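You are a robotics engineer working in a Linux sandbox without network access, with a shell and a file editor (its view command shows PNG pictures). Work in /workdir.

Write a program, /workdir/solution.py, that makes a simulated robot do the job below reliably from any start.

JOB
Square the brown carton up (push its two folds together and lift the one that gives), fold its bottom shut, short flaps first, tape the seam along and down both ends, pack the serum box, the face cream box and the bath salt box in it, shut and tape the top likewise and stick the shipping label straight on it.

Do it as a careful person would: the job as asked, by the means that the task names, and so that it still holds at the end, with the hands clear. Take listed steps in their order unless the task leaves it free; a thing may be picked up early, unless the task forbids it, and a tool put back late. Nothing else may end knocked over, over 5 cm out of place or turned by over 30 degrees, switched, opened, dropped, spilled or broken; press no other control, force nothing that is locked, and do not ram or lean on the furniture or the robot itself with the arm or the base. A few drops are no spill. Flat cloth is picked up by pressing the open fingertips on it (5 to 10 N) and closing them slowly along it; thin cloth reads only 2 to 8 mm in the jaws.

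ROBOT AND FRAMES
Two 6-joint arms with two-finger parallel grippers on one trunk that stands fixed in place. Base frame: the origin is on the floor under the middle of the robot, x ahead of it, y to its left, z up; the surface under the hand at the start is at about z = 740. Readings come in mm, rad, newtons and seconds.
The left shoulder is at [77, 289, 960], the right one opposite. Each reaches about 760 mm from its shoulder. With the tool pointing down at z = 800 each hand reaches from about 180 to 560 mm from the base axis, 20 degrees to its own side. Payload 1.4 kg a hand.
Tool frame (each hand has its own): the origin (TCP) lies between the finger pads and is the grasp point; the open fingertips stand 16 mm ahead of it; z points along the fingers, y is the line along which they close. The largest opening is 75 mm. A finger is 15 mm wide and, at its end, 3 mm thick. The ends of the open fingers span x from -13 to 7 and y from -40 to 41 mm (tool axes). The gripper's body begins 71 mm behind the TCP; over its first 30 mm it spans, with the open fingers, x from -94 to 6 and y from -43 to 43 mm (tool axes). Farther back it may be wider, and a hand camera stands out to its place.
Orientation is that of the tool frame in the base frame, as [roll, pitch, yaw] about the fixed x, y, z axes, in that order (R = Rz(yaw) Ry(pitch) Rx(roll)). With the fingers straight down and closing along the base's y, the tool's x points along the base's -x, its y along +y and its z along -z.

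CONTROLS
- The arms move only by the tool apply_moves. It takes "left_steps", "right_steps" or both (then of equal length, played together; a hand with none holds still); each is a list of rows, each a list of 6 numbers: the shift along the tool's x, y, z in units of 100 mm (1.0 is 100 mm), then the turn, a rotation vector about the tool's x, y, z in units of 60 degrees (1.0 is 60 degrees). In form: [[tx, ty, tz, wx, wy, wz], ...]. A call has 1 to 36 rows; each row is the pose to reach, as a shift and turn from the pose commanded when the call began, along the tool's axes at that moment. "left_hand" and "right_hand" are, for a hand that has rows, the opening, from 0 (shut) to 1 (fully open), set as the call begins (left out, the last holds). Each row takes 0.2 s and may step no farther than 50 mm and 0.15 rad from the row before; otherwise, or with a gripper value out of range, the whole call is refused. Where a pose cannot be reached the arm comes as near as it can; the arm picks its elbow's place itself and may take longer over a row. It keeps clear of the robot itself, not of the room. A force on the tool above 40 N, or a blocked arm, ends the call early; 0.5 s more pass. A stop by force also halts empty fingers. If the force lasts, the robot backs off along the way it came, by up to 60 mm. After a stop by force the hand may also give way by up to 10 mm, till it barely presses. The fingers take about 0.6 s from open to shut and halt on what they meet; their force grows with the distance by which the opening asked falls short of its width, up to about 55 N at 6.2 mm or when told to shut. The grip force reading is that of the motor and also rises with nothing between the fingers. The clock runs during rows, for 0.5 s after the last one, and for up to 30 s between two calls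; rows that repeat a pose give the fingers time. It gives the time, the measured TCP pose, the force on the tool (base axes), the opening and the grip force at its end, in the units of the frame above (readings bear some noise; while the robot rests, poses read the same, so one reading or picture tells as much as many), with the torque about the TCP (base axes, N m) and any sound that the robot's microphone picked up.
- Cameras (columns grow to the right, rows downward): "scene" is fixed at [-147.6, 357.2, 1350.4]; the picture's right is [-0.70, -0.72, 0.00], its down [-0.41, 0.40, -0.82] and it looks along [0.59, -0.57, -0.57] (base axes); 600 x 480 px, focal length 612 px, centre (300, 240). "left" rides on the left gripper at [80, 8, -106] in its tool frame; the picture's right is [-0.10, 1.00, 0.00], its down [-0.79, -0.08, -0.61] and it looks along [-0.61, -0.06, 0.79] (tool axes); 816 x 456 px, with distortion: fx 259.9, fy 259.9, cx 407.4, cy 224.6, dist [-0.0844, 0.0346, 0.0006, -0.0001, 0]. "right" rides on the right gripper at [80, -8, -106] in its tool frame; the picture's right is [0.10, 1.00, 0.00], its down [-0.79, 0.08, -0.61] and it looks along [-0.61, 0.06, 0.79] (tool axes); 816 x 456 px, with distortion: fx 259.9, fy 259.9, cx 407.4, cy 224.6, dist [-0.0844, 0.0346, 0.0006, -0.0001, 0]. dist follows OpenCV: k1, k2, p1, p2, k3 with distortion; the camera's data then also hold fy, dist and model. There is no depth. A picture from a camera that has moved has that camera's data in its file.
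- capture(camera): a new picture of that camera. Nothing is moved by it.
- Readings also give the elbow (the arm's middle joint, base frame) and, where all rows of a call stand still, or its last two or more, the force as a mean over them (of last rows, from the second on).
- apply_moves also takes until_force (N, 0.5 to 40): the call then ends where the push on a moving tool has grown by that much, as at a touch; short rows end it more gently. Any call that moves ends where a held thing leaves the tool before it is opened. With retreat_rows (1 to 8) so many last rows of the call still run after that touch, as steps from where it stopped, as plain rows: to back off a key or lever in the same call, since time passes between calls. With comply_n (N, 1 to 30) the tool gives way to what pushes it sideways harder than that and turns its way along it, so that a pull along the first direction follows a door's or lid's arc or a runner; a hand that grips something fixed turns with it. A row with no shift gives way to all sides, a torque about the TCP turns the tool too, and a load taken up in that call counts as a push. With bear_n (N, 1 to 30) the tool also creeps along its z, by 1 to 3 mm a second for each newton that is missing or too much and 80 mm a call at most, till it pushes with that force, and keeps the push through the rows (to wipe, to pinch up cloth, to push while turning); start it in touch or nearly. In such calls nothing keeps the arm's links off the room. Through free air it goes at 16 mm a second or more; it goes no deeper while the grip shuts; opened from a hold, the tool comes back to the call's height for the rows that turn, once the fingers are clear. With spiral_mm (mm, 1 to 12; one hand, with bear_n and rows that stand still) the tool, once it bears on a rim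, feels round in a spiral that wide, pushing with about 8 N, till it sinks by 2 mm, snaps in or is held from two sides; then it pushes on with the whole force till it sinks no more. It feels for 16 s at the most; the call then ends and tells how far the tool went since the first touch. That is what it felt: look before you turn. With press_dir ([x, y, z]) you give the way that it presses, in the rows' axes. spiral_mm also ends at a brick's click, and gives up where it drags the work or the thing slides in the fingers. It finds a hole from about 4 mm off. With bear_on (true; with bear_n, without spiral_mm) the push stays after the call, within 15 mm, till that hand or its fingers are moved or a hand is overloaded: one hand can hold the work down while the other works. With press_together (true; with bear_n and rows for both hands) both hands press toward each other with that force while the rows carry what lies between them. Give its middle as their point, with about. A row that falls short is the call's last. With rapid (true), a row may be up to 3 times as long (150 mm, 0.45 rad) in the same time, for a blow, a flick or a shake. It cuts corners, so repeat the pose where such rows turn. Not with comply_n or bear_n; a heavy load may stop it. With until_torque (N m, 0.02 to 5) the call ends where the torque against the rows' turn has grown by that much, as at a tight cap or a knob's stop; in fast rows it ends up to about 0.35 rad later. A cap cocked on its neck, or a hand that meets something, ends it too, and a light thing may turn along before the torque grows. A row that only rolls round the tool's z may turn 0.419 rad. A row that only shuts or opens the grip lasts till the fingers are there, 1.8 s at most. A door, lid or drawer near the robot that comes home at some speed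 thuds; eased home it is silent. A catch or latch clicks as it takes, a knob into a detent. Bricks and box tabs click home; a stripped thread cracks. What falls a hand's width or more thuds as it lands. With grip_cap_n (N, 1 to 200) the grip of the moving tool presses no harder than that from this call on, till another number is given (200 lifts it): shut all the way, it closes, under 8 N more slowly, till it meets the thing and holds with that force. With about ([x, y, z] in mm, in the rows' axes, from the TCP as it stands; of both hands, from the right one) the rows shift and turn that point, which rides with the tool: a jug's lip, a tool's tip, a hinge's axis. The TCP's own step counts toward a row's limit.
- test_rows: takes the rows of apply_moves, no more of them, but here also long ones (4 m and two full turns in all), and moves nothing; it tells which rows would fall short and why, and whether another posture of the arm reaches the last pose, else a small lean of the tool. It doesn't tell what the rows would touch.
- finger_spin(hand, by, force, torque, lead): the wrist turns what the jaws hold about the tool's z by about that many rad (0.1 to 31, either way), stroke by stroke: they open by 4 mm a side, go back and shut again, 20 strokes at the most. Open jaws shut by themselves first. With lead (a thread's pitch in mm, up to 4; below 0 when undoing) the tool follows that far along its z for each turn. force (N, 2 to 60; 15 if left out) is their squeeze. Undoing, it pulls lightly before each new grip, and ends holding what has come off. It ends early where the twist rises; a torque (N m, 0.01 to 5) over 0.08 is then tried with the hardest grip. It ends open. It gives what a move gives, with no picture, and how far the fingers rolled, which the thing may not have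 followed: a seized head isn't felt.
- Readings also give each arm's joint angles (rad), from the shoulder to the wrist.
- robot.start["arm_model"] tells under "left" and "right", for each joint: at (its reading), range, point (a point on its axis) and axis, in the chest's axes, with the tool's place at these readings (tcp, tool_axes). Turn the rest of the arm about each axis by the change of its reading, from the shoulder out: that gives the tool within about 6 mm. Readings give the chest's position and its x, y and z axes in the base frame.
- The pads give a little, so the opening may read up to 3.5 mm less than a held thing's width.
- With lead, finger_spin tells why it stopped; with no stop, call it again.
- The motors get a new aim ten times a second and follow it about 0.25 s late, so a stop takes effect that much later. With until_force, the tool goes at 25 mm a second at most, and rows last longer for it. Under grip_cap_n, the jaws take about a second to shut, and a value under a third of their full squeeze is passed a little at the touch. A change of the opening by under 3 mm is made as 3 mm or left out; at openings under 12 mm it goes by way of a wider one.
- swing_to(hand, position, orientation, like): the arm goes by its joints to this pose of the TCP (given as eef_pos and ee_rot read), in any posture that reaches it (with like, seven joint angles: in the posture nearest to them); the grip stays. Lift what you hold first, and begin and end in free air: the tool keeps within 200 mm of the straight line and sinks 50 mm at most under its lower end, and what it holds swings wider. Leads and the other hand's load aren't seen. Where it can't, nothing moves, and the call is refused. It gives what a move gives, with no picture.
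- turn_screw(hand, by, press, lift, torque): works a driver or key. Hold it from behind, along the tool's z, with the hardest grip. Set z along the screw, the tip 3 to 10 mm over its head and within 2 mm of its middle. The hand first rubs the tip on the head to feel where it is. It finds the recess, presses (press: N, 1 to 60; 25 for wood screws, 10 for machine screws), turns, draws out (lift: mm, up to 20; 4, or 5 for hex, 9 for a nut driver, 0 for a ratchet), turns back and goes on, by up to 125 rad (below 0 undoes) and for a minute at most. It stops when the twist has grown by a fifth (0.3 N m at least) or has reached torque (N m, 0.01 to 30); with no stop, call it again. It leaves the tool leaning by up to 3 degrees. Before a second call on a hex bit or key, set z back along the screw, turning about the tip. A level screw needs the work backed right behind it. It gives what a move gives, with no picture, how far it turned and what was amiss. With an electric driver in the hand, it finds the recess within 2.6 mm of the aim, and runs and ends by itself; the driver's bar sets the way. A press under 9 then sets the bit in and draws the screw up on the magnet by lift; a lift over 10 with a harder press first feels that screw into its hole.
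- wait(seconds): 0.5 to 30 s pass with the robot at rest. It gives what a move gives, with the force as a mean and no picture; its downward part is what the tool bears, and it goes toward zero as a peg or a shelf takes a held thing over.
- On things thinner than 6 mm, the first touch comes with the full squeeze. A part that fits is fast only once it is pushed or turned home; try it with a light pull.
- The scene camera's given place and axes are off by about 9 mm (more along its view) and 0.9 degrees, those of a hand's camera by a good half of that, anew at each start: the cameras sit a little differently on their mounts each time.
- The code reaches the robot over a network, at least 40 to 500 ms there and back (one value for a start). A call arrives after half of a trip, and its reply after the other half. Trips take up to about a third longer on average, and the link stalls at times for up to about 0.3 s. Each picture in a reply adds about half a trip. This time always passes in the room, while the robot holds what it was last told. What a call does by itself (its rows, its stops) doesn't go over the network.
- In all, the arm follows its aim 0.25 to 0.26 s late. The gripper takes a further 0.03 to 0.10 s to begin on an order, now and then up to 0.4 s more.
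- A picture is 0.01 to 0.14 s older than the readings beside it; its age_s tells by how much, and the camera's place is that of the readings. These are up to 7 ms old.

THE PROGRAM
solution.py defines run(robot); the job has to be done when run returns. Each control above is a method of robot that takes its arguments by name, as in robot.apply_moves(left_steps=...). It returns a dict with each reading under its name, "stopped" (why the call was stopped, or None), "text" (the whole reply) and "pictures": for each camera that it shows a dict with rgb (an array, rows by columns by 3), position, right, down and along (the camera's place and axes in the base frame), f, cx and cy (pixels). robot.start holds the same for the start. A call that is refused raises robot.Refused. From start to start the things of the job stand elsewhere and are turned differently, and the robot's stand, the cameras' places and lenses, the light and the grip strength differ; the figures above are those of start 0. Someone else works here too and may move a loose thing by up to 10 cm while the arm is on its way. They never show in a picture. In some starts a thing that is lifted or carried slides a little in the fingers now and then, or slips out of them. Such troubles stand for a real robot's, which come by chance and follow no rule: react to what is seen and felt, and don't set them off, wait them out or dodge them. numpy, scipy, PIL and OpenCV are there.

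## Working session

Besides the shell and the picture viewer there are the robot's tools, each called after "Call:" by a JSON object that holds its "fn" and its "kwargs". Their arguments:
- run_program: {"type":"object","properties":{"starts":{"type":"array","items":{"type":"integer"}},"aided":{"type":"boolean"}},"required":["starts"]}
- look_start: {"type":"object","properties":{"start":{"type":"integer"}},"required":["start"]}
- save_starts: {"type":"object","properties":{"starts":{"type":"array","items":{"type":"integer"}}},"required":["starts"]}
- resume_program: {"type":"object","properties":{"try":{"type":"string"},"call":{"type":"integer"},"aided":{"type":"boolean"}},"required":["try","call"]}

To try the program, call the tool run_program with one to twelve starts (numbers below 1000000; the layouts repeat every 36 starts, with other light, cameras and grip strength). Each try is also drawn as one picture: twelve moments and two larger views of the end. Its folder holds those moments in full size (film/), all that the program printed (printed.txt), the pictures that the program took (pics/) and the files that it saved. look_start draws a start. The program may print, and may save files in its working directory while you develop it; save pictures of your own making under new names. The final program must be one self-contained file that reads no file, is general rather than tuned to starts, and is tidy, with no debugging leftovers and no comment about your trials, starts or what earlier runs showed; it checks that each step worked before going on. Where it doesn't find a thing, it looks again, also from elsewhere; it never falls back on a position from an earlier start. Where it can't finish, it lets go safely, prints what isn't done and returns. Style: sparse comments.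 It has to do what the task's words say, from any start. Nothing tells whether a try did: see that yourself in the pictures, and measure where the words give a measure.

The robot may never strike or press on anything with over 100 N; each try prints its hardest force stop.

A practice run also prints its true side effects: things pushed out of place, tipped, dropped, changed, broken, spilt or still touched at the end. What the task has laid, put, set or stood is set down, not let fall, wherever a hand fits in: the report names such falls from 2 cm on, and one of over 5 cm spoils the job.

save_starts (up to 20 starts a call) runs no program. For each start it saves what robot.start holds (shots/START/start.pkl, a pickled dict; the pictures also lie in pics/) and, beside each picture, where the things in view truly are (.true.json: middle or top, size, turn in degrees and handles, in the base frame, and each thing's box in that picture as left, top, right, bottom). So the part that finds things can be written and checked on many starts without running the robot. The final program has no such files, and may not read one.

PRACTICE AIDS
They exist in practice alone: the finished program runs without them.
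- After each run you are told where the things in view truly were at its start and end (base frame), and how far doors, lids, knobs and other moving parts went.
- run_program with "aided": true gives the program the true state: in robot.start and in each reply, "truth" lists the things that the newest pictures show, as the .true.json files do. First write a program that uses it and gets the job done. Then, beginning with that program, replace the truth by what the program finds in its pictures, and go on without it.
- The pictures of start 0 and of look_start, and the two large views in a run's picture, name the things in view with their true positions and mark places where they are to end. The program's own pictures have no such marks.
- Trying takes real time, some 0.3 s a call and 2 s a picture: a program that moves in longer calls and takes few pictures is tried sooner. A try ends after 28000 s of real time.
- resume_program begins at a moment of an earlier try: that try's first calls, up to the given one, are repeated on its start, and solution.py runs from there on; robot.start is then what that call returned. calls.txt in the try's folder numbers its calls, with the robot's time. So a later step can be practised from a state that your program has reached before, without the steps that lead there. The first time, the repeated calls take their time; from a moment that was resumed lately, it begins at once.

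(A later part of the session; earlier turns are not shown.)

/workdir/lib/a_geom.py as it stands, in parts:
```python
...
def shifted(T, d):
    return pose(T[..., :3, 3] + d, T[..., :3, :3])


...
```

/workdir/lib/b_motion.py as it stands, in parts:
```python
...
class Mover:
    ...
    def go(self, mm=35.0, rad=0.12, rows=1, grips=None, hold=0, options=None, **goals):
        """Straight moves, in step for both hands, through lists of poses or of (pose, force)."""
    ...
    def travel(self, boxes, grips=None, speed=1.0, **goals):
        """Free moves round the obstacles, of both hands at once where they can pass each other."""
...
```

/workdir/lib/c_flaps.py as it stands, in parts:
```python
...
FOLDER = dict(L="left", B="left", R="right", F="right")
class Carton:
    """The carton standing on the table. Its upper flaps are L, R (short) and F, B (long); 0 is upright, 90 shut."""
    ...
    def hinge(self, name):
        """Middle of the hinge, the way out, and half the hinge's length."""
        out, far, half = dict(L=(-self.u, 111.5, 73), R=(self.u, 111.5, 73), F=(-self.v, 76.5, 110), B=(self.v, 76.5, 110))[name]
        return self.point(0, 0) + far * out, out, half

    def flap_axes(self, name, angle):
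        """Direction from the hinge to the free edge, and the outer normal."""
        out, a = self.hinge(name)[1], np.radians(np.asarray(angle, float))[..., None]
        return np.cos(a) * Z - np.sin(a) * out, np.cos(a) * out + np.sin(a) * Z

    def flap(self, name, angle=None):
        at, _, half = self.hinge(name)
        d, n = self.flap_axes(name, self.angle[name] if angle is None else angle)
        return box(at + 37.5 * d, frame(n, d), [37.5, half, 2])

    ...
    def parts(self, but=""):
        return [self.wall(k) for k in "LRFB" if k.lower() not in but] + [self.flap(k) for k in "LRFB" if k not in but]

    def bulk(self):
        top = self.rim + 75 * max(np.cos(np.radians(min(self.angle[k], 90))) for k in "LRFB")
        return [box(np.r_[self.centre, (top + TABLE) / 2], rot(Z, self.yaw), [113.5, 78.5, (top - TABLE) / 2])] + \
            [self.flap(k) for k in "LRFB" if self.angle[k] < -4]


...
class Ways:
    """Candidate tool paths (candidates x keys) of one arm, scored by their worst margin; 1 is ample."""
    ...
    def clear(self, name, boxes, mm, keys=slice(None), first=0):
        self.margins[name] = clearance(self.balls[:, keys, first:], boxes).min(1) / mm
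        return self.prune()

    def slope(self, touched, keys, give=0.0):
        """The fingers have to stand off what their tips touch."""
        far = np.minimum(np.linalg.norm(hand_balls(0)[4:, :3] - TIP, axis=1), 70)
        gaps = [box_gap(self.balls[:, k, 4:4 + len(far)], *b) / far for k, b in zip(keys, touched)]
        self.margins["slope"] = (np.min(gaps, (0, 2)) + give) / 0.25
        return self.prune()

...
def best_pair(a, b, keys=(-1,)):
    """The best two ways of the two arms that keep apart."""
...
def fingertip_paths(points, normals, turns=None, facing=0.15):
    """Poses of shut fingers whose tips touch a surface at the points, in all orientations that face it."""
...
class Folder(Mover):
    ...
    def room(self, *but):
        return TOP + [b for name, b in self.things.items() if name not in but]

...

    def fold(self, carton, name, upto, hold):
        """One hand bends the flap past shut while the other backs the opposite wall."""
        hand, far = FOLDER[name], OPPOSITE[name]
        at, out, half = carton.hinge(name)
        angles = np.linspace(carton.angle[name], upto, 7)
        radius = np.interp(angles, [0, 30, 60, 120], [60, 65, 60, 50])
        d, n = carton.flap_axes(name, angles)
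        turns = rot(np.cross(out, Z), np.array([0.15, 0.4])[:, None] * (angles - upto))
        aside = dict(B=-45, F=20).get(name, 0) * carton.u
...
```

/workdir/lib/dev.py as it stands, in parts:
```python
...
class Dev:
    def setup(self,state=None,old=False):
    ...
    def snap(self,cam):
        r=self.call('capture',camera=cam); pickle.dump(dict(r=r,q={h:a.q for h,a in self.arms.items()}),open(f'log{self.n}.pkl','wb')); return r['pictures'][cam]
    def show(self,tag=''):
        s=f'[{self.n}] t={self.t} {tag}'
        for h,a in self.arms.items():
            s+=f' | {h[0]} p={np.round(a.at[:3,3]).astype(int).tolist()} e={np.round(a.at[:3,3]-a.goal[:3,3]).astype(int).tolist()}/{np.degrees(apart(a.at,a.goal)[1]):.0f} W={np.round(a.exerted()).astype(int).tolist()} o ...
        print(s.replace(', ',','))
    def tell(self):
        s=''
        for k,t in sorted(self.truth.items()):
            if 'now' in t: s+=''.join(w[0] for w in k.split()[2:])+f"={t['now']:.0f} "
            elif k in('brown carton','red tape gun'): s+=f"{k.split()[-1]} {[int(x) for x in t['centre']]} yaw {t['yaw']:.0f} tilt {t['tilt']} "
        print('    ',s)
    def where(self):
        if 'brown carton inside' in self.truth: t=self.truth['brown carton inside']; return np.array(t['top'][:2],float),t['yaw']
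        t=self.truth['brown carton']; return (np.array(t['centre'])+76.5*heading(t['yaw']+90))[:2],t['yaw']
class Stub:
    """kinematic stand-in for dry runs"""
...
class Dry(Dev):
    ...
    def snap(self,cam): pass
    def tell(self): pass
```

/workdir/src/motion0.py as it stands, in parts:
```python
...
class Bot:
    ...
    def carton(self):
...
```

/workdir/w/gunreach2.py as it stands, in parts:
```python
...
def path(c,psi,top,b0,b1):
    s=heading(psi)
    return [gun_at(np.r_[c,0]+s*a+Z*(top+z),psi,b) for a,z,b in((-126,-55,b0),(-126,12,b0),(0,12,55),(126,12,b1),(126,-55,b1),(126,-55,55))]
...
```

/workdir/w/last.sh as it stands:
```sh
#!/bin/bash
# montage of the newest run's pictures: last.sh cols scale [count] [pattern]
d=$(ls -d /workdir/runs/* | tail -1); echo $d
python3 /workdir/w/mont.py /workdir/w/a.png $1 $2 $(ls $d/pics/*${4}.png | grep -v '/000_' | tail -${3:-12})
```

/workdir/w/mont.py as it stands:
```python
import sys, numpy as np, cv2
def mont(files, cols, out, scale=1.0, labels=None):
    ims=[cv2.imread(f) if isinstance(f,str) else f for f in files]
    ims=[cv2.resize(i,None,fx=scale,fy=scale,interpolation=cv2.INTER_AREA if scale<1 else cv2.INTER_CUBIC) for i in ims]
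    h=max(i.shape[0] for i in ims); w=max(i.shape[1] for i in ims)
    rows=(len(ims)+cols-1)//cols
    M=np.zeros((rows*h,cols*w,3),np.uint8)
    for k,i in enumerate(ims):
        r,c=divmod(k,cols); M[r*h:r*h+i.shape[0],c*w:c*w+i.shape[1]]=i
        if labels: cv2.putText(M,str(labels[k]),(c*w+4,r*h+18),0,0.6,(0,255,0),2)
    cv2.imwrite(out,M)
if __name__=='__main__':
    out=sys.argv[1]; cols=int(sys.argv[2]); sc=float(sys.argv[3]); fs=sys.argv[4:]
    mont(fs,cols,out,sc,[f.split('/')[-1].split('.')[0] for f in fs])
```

Call:
{"fn": "resume_program", "kwargs": {"try": "044_start19", "call": 88, "aided": true}}

```text
start 19: the program ran to its end; ended at 230 s after 20 calls; force stops 0; side effects: none; picture: runs/045_start19/film.png
truly, at the start (base frame, mm): brown carton middle [385.0, -148.0, 742.0], turned -75.0 degrees; serum box middle [257.0, 189.0, 759.0], turned 96.0 degrees; brown carton inside top [342.0, -159.0, 818.0], turned -75.0 degrees; face cream box middle [382.0, 232.0, 760.0], turned -85.0 degrees; bath salt box middle [360.0, 64.0, 756.0], turned 33.0 degrees; shipping label middle [539.0, 130.0, 815.0], turned -88.0 degrees; brown carton left bottom flap middle [294.0, -136.0, 748.0], turned to 0.0 degrees (shut 90.0, open 0.0); brown carton front bottom flap middle [299.0, -171.0, 742.0], turned to 0.0 degrees (shut 90.0, open 0.0); brown carton left wall middle [375.0, -114.0, 748.0], turned to 2.0 degrees (shut 90.0, open 0.0); brown carton left top flap middle [457.0, -91.0, 748.0], turned to 0.0 degrees (shut 90.0, open 0.0); brown carton back bottom flap middle [339.0, -316.0, 751.0], turned to 0.0 degrees (shut 90.0, open 0.0); brown carton front top flap middle [470.0, -124.0, 742.0], turned to 0.0 degrees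 (shut 90.0, open 0.0); brown carton back wall middle [424.0, -292.0, 751.0], turned to 178.0 degrees (shut 90.0, open 0.0); brown carton right bottom flap middle [352.0, -348.0, 744.0], turned to -0.0 degrees (shut 90.0, open 0.0); brown carton back top flap middle [510.0, -269.0, 751.0], turned to 0.0 degrees (shut 90.0, open 0.0); red tape gun middle [435.0, -466.0, 769.0], turned 4.0 degrees
truly, at the end (base frame, mm): brown carton middle [341.0, -172.0, 866.0], turned -61.0 degrees; serum box middle [257.0, 189.0, 759.0], turned 96.0 degrees; brown carton inside top [408.0, -134.0, 911.0], turned -61.0 degrees; face cream box middle [382.0, 232.0, 760.0], turned -85.0 degrees; shipping label middle [539.0, 130.0, 815.0], turned -88.0 degrees; brown carton right bottom flap middle [447.0, -202.0, 924.0], turned to 73.9 degrees (shut 90.0, open 0.0); brown carton left bottom flap middle [372.0, -73.0, 921.0], turned to 78.6 degrees (shut 90.0, open 0.0); brown carton front bottom flap middle [338.0, -173.0, 955.0], turned to -4.7 degrees (shut 90.0, open 0.0); brown carton back bottom flap middle [480.0, -102.0, 955.0], turned to -2.8 degrees (shut 90.0, open 0.0); brown carton right wall middle [464.0, -235.0, 866.0], turned to 87.4 degrees (shut 90.0, open 0.0); brown carton left wall middle [355.0, -39.0, 866.0], turned to 87.4 degrees (shut 90.0, open 0.0); brown carton back wall middle [478.0, -103.0, 866.0], turned to 92.6 degrees (shut 90.0, open 0.0); brown carton right top flap middle [463.0, -235.0, 782.0], turned to -0.0 degrees (shut 90.0, open 0.0); brown carton left top flap middle [356.0, -40.0, 782.0], turned to 1.2 degrees (shut 90.0, open 0.0); brown carton front top flap middle [341.0, -172.0, 778.0], turned to -0.1 degrees (shut 90.0, open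 0.0); brown carton back top flap middle [478.0, -103.0, 778.0], turned to 0.9 degrees (shut 90.0, open 0.0)
truly, parts that move: brown carton left bottom flap turns from 90 (shut) to 0 (open) degrees: 0 at the start, 0 to 130.2 on the way, 78.6 at the end; brown carton front bottom flap turns from 90 (shut) to 0 (open) degrees: 0 at the start, -4.7 to 0 on the way, -4.7 at the end; brown carton left wall turns from 90 (shut) to 0 (open) degrees: 2 at the start, 2 to 88 on the way, 87.4 at the end; brown carton left top flap turns from 90 (shut) to 0 (open) degrees: 0 at the start, 0 to 1.3 on the way, 1.2 at the end; brown carton back bottom flap turns from 90 (shut) to 0 (open) degrees: 0 at the start, -2.8 to 0 on the way, -2.8 at the end; brown carton front top flap turns from 90 (shut) to 0 (open) degrees: 0 at the start, -0.3 to 0 on the way, -0.1 at the end; brown carton back wall turns from 90 (shut) to 0 (open) degrees: 178 at the start, 92 to 178 on the way, 92.6 at the end; brown carton right bottom flap turns from 90 (shut) to 0 (open) degrees: -0 at the start, -0 to 122.9 on the way, 73.9 at the end
   pair gap 45.0 [{'reach': 3.6, 'trunk': 5.6, 'slope': 1.2, 'carton': 1.2}, {'reach': 1.3, 'trunk': 8.0, 'slope': 1.6, 'carton': 1.1}]
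[92] t=179.3 held | l p=[368,-64,909] e=[-2,3,-2]/0 W=[-1,2,-4] o=0.0 | r p=[440,-205,907] e=[-2,-5,-4]/1 W=[1,-2,-2] o=0.0
     carton [341, -172, 866] yaw -61 tilt 90 bbf=-3 btf=1 bw=92 fbf=-5 ftf=-0 lbf=126 ltf=1 lw=88 rbf=121 rtf=-0 rw=88 
     carton [341, -172, 866] yaw -61 tilt 90 bbf=-3 btf=1 bw=93 fbf=-5 ftf=-0 lbf=75 ltf=1 lw=87 rbf=72 rtf=-0 rw=87 
[97] t=193.5 held | l p=[367,-64,907] e=[-2,3,-3]/1 W=[-1,2,-3] o=0.0 | r p=[441,-206,906] e=[-1,-5,-5]/1 W=[1,-1,-2] o=0.0
     carton [341, -172, 866] yaw -61 tilt 90 bbf=-3 btf=1 bw=93 fbf=-5 ftf=-0 lbf=129 ltf=1 lw=87 rbf=123 rtf=-0 rw=87 
     carton [341, -172, 866] yaw -61 tilt 90 bbf=-3 btf=1 bw=93 fbf=-5 ftf=-0 lbf=78 ltf=1 lw=87 rbf=74 rtf=-0 rw=87 
[102] t=219.7 held | l p=[366,-62,906] e=[-3,5,-4]/1 W=[-1,2,-3] o=0.0 | r p=[440,-205,905] e=[-2,-5,-6]/1 W=[1,-1,-1] o=0.0
     carton [341, -172, 866] yaw -61 tilt 90 bbf=-3 btf=1 bw=93 fbf=-5 ftf=-0 lbf=130 ltf=1 lw=87 rbf=123 rtf=-0 rw=87 
     carton [341, -172, 866] yaw -61 tilt 90 bbf=-3 btf=1 bw=93 fbf=-5 ftf=-0 lbf=79 ltf=1 lw=87 rbf=74 rtf=-0 rw=87 
     carton [341, -172, 866] yaw -61 tilt 90 bbf=-3 btf=1 bw=93 fbf=-5 ftf=-0 lbf=79 ltf=1 lw=87 rbf=74 rtf=-0 rw=87
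```

```bash
cd /workdir
python3 - <<'E'
s=open('/workdir/lib/c_flaps.py').read()
s=s[:s.index("    def fold(self, carton, name, upto, hold):")]
s+='''    def fold(self, carton, names, angles, radius, aside, force, hold, step=False):
        """The hands bend two opposite flaps in together, so that their pushes balance."""
        ways, normals = {}, {}
        angles, radius = np.array(angles, float), np.array(radius, float)
        last = len(angles) - 1
        for name in names:
            at, out, _ = carton.hinge(name)
            d, n = carton.flap_axes(name, angles)
            turns = rot(np.cross(out, Z), np.array([0.1, 0.25, 0.4])[:, None] * (angles - angles[-1]))
            T = fingertip_paths(at + np.outer(aside[name], carton.u) + radius[:, None] * d + 2 * n, n, turns, 0.05)
            w = Ways(self.arms[FOLDER[name]], T)
            w.bonus -= 0.6 * np.maximum(-w.T[:, 1, :3, 2] @ out - 0.45, 0)
            w.slope([carton.flap(name, a) for a in angles], range(last + 1))
            ways[name] = w.clear("carton", carton.parts(names), 12, first=4).clear("room", self.room(), 25, [0, last])
            normals[name] = n
        paths = dict(zip(names, best_pair(*ways.values(), (last - 2, last))))
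        self.travel(self.room() + carton.bulk(), dict.fromkeys(HANDS, 0),
                    **{FOLDER[k]: shifted(T[0], 30 * normals[k][0]) for k, T in paths.items()})
        G = {FOLDER[k]: list(zip(T, -normals[k] * np.array(force)[:, None])) for k, T in paths.items()}
        if step:
            for i in range(last + 1):
                self.go(mm=11, hold=1, **{h: g[i] for h, g in G.items()}); self.show(str(angles[i]))
                if i: self.snap('right'); self.tell()
        else:
            self.go(mm=11, hold=hold, **G); self.show('folded'); self.snap('right'); self.tell()
        rest = 0.6 * angles[-1]
        back = {k: [P for P, a in zip(T, angles) if a > rest - 20][::-1] for k, T in paths.items()}
        self.go(**{FOLDER[k]: T + [shifted(T[-1], (carton.rim + 92 - put(T[-1], TIP)[2]) * Z)] for k, T in back.items()})
        carton.angle.update(dict.fromkeys(names, rest))
'''
open('/workdir/lib/c_flaps.py','w').write(s)
E
cat > solution.py <<'E'
import sys; sys.path.insert(0,'/workdir/lib')
from dev import *
from c_flaps import *
class B(Dev,Folder): pass
def run(robot):
    b=B(robot).setup('045_start19/state108')
    c=Carton(*b.where(),917); c.angle.update(R=74,L=79,F=-4,B=-3)
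    b.fold(c,'BF',[-3,12,25,45,68,92],[56,56,56,58,56,50],dict(B=[-25,-25,-25,-30,-50,-65],F=[-25,-25,-25,-20,0,15]),[0,5,6,5,5,7],3,True); b.snap('scene'); b.tell()
E
cat > /tmp/d.py <<'E'
import sys; sys.path.insert(0,'/workdir')
import solution as S
from solution import *
class D(Dry,*B.__bases__[1:]): pass
S.B=D; t=time.time(); run(Stub()); print(time.time()-t)
E
python3 /tmp/d.py
```

```text
   pair gap 53.0 [{'reach': 2.4, 'trunk': 6.7, 'slope': 1.3, 'carton': 0.9, 'room': 4.1}, {'reach': 3.1, 'trunk': 4.4, 'slope': 1.9, 'carton': 1.5, 'room': 7.1}]
[111] t=8.1 -3.0 | l p=[473,-57,981] e=[0,0,0]/0 W=[0,0,0] o=0.0 | r p=[312,-153,985] e=[0,0,0]/0 W=[0,0,0] o=0.0
[112] t=9.6 12.0 | l p=[459,-64,982] e=[0,0,0]/0 W=[-4,-2,-1] o=0.0 | r p=[326,-145,985] e=[0,0,0]/0 W=[4,2,-1] o=0.0
[113] t=11.1 25.0 | l p=[448,-71,980] e=[0,0,0]/0 W=[-5,-3,-3] o=0.0 | r p=[337,-139,982] e=[0,0,0]/0 W=[5,3,-3] o=0.0
[114] t=12.6 45.0 | l p=[428,-76,973] e=[0,0,0]/0 W=[-3,-2,-4] o=0.0 | r p=[355,-134,974] e=[0,0,0]/0 W=[3,2,-4] o=0.0
[115] t=14.3 68.0 | l p=[405,-66,955] e=[0,0,0]/0 W=[-2,-1,-5] o=0.0 | r p=[376,-146,955] e=[0,0,0]/0 W=[2,1,-5] o=0.0
[116] t=16.0 92.0 | l p=[395,-54,933] e=[0,0,0]/0 W=[0,0,-7] o=0.0 | r p=[384,-159,934] e=[0,0,0]/0 W=[0,0,-7] o=0.0
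1.234119176864624
```

Call:
{"fn": "resume_program", "kwargs": {"try": "045_start19", "call": 108, "aided": true}}

```text
start 19: the program ran to its end; ended at 253 s after 15 calls; force stops 0; side effects: carton back bottom is still touched; carton front bottom is still touched; picture: runs/046_start19/film.png
truly, at the start (base frame, mm): brown carton middle [385.0, -148.0, 742.0], turned -75.0 degrees; serum box middle [257.0, 189.0, 759.0], turned 96.0 degrees; brown carton inside top [342.0, -159.0, 818.0], turned -75.0 degrees; face cream box middle [382.0, 232.0, 760.0], turned -85.0 degrees; bath salt box middle [360.0, 64.0, 756.0], turned 33.0 degrees; shipping label middle [539.0, 130.0, 815.0], turned -88.0 degrees; brown carton left bottom flap middle [294.0, -136.0, 748.0], turned to 0.0 degrees (shut 90.0, open 0.0); brown carton front bottom flap middle [299.0, -171.0, 742.0], turned to 0.0 degrees (shut 90.0, open 0.0); brown carton left wall middle [375.0, -114.0, 748.0], turned to 2.0 degrees (shut 90.0, open 0.0); brown carton left top flap middle [457.0, -91.0, 748.0], turned to 0.0 degrees (shut 90.0, open 0.0); brown carton back bottom flap middle [339.0, -316.0, 751.0], turned to 0.0 degrees (shut 90.0, open 0.0); brown carton front top flap middle [470.0, -124.0, 742.0], turned to 0.0 degrees (shut 90.0, open 0.0); brown carton back wall middle [424.0, -292.0, 751.0], turned to 178.0 degrees (shut 90.0, open 0.0); brown carton right bottom flap middle [352.0, -348.0, 744.0], turned to -0.0 degrees (shut 90.0, open 0.0); brown carton back top flap middle [510.0, -269.0, 751.0], turned to 0.0 degrees (shut 90.0, open 0.0); red tape gun middle [435.0, -466.0, 769.0], turned 4.0 degrees
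truly, at the end (base frame, mm): brown carton middle [344.0, -181.0, 934.0], turned -56.0 degrees; serum box middle [257.0, 189.0, 759.0], turned 96.0 degrees; brown carton inside top [412.0, -136.0, 968.0], turned -56.0 degrees; face cream box middle [382.0, 232.0, 760.0], turned -85.0 degrees; bath salt box middle [360.0, 64.0, 756.0], turned 33.0 degrees; shipping label middle [539.0, 130.0, 815.0], turned -88.0 degrees; brown carton front bottom flap middle [356.0, -175.0, 1022.0], turned to 2.1 degrees (shut 90.0, open 0.0); brown carton back bottom flap middle [474.0, -95.0, 1002.0], turned to 12.0 degrees (shut 90.0, open 0.0); brown carton left bottom flap middle [373.0, -73.0, 980.0], turned to 78.5 degrees (shut 90.0, open 0.0); brown carton back wall middle [470.0, -95.0, 914.0], turned to 89.8 degrees (shut 90.0, open 0.0); brown carton right bottom flap middle [455.0, -197.0, 978.0], turned to 75.4 degrees (shut 90.0, open 0.0); brown carton left wall middle [345.0, -45.0, 927.0], turned to 90.2 degrees (shut 90.0, open 0.0); brown carton front top flap middle [333.0, -185.0, 846.0], turned to -0.2 degrees (shut 90.0, open 0.0); brown carton right wall middle [469.0, -231.0, 922.0], turned to 90.2 degrees (shut 90.0, open 0.0); brown carton left top flap middle [335.0, -50.0, 842.0], turned to 1.2 degrees (shut 90.0, open 0.0); brown carton right top flap middle [458.0, -236.0, 837.0], turned to -0.0 degrees (shut 90.0, open 0.0)
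truly, parts that move: brown carton left bottom flap turns from 90 (shut) to 0 (open) degrees: 0 at the start, 0 to 130.2 on the way, 78.5 at the end; brown carton front bottom flap turns from 90 (shut) to 0 (open) degrees: 0 at the start, -4.7 to 10.9 on the way, 2.1 at the end; brown carton left wall turns from 90 (shut) to 0 (open) degrees: 2 at the start, 2 to 90.3 on the way, 90.2 at the end; brown carton left top flap turns from 90 (shut) to 0 (open) degrees: 0 at the start, 0 to 1.2 on the way, 1.2 at the end; brown carton back bottom flap turns from 90 (shut) to 0 (open) degrees: 0 at the start, -2.8 to 12.4 on the way, 12 at the end; brown carton front top flap turns from 90 (shut) to 0 (open) degrees: 0 at the start, -1.5 to 0 on the way, -0.2 at the end; brown carton back wall turns from 90 (shut) to 0 (open) degrees: 178 at the start, 89.7 to 178 on the way, 89.8 at the end; brown carton right bottom flap turns from 90 (shut) to 0 (open) degrees: -0 at the start, -0 to 122.9 on the way, 75.4 at the end
   pair gap 53.0 [{'reach': 2.4, 'trunk': 6.7, 'slope': 1.3, 'carton': 0.9, 'room': 4.1}, {'reach': 3.1, 'trunk': 4.4, 'slope': 1.9, 'carton': 1.5, 'room': 7.1}]
[111] t=239.6 -3.0 | l p=[472,-58,978] e=[0,-1,-3]/0 W=[0,1,0] o=0.0 | r p=[310,-154,983] e=[-2,-1,-2]/0 W=[0,0,0] o=0.0
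[112] t=241.0 12.0 | l p=[458,-62,978] e=[-2,2,-5]/1 W=[-4,-3,-1] o=0.0 | r p=[326,-145,983] e=[1,0,-2]/0 W=[3,2,0] o=0.0
     carton [341, -171, 866] yaw -63 tilt 90 bbf=10 btf=1 bw=90 fbf=10 ftf=-0 lbf=79 ltf=1 lw=90 rbf=74 rtf=-0 rw=90 
[114] t=242.9 25.0 | l p=[460,-61,977] e=[12,9,-3]/3 W=[-6,-5,-3] o=0.0 | r p=[333,-142,983] e=[-4,-3,1]/1 W=[7,3,-5] o=0.0
     carton [346, -168, 866] yaw -63 tilt 90 bbf=10 btf=5 bw=90 fbf=11 ftf=-1 lbf=79 ltf=1 lw=90 rbf=74 rtf=-0 rw=90 
[116] t=244.9 45.0 | l p=[458,-62,978] e=[31,14,4]/7 W=[-7,-5,-4] o=0.0 | r p=[333,-149,960] e=[-22,-14,-14]/6 W=[7,3,-5] o=0.0
     carton [348, -168, 866] yaw -63 tilt 90 bbf=10 btf=6 bw=90 fbf=10 ftf=-2 lbf=79 ltf=1 lw=90 rbf=75 rtf=-0 rw=90 
[118] t=247.0 68.0 | l p=[446,-52,969] e=[41,14,14]/10 W=[-7,-4,-6] o=0.0 | r p=[345,-169,936] e=[-31,-23,-20]/10 W=[7,4,-5] o=0.0
     carton [363, -181, 866] yaw -51 tilt 90 bbf=12 btf=1 bw=90 fbf=8 ftf=-1 lbf=79 ltf=1 lw=90 rbf=75 rtf=-0 rw=90 
[120] t=249.2 92.0 | l p=[445,-40,967] e=[50,14,34]/12 W=[-4,-5,-11] o=0.0 | r p=[345,-174,919] e=[-39,-16,-15]/11 W=[8,1,-11] o=0.0
     carton [368, -178, 866] yaw -47 tilt 90 bbf=12 btf=2 bw=90 fbf=10 ftf=-0 lbf=79 ltf=1 lw=90 rbf=75 rtf=-0 rw=90 
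     carton [344, -181, 934] yaw -56 tilt 98 bbf=12 bw=90 fbf=2 ftf=-0 lbf=78 ltf=1 lw=90 rbf=75 rtf=-0 rw=90
```

```bash
cd /workdir; bash w/last.sh 3 0.6
```

```text
/workdir/runs/046_start19
```

View /workdir/w/a.png

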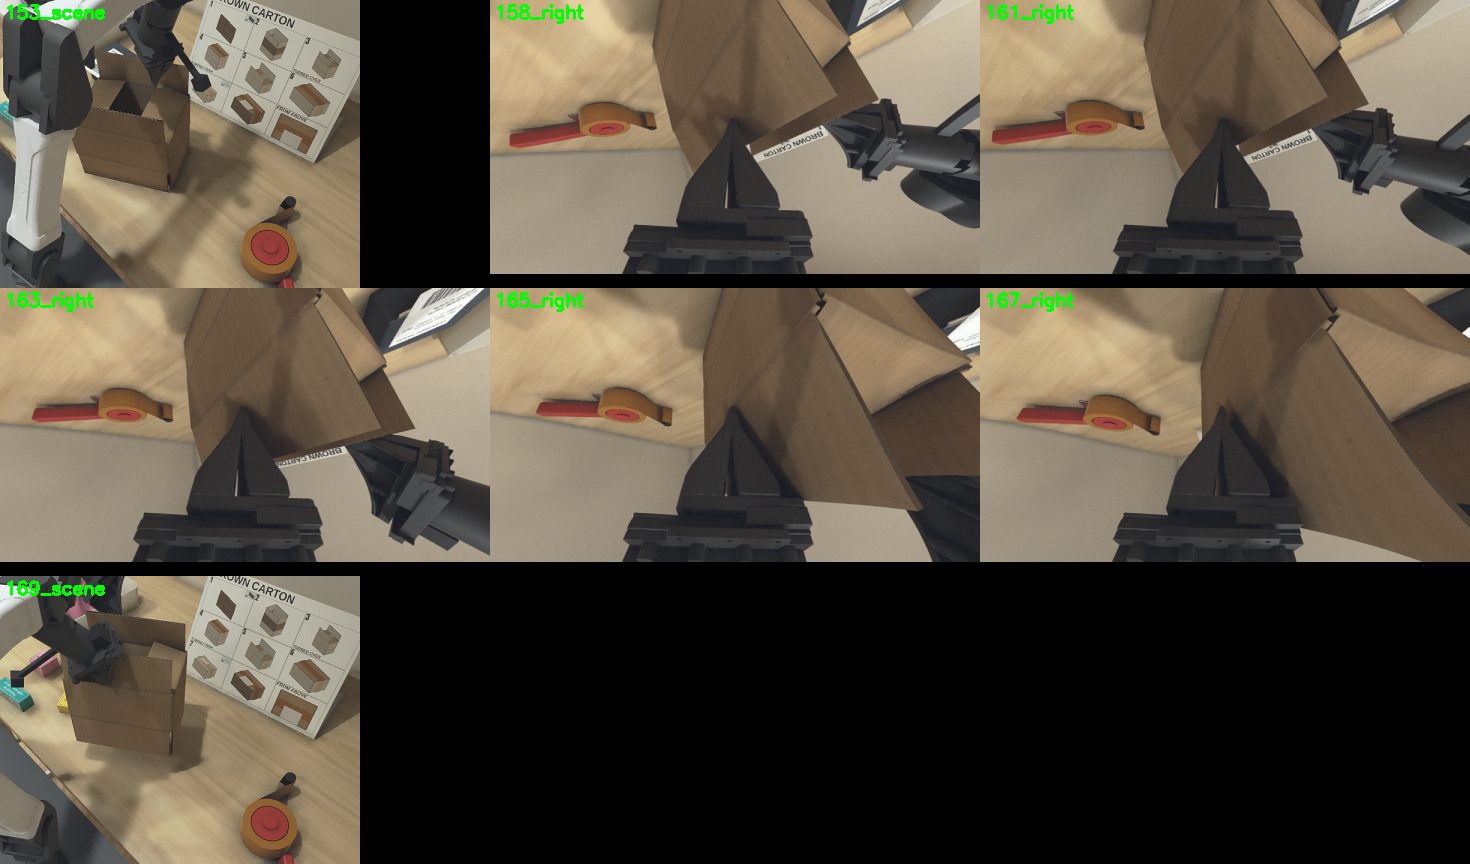

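```bash
cd /workdir; cat > solution.py <<'E'
import sys; sys.path.insert(0,'/workdir/lib')
from dev import *
from c_flaps import *
class B(Dev,Folder): pass
def run(robot):
    b=B(robot).setup('045_start19/state108')
    c=Carton(*b.where(),916); c.angle.update(R=74,L=79,F=-4,B=-3)
    b.fold(c,'LR',[60,90,115,135,146,156],[58,56,54,54,54,54],dict(L=[0]*6,R=[0]*6),[0,2,4,5,5.5,6],3,True); b.snap('scene'); b.tell()
E
python3 /tmp/d.py
```

```text
   pair gap 28.0 [{'reach': 1.3, 'trunk': 3.4, 'slope': 0.4, 'carton': 0.2, 'room': 5.0}, {'reach': 1.5, 'trunk': 8.0, 'slope': 0.8, 'carton': 0.9, 'room': 5.1}]
[110] t=5.2 60.0 | l p=[365,-75,961] e=[0,0,0]/0 W=[0,0,0] o=0.0 | r p=[438,-193,964] e=[0,0,0]/0 W=[0,0,0] o=0.0
[111] t=6.9 90.0 | l p=[371,-85,934] e=[0,0,0]/0 W=[0,0,-2] o=0.0 | r p=[434,-186,935] e=[0,0,0]/0 W=[0,0,-2] o=0.0
[112] t=8.6 115.0 | l p=[370,-82,911] e=[0,0,0]/0 W=[-1,1,-4] o=0.0 | r p=[436,-189,914] e=[0,0,0]/0 W=[1,-1,-4] o=0.0
[113] t=10.1 135.0 | l p=[366,-76,895] e=[0,0,0]/0 W=[-2,3,-4] o=0.0 | r p=[440,-196,899] e=[0,0,0]/0 W=[2,-3,-4] o=0.0
[114] t=11.4 146.0 | l p=[363,-70,888] e=[0,0,0]/0 W=[-2,4,-3] o=0.0 | r p=[443,-202,891] e=[0,0,0]/0 W=[2,-4,-3] o=0.0
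[115] t=12.7 156.0 | l p=[359,-64,882] e=[0,0,0]/0 W=[-3,5,-2] o=0.0 | r p=[446,-208,886] e=[0,0,0]/0 W=[3,-5,-2] o=0.0
0.4447898864746094
```

```bash
cd /workdir; ls; ls runs | tail -5; cat solution.py
```

```text
lib
pics
runs
shots
solution.py
src
start0
w
042_start19
043_start19
044_start19
045_start19
046_start19
import sys; sys.path.insert(0,'/workdir/lib')
from dev import *
from c_flaps import *
class B(Dev,Folder): pass
def run(robot):
    b=B(robot).setup('045_start19/state108')
    c=Carton(*b.where(),916); c.angle.update(R=74,L=79,F=-4,B=-3)
    b.fold(c,'LR',[60,90,115,135,146,156],[58,56,54,54,54,54],dict(L=[0]*6,R=[0]*6),[0,2,4,5,5.5,6],3,True); b.snap('scene'); b.tell()
```

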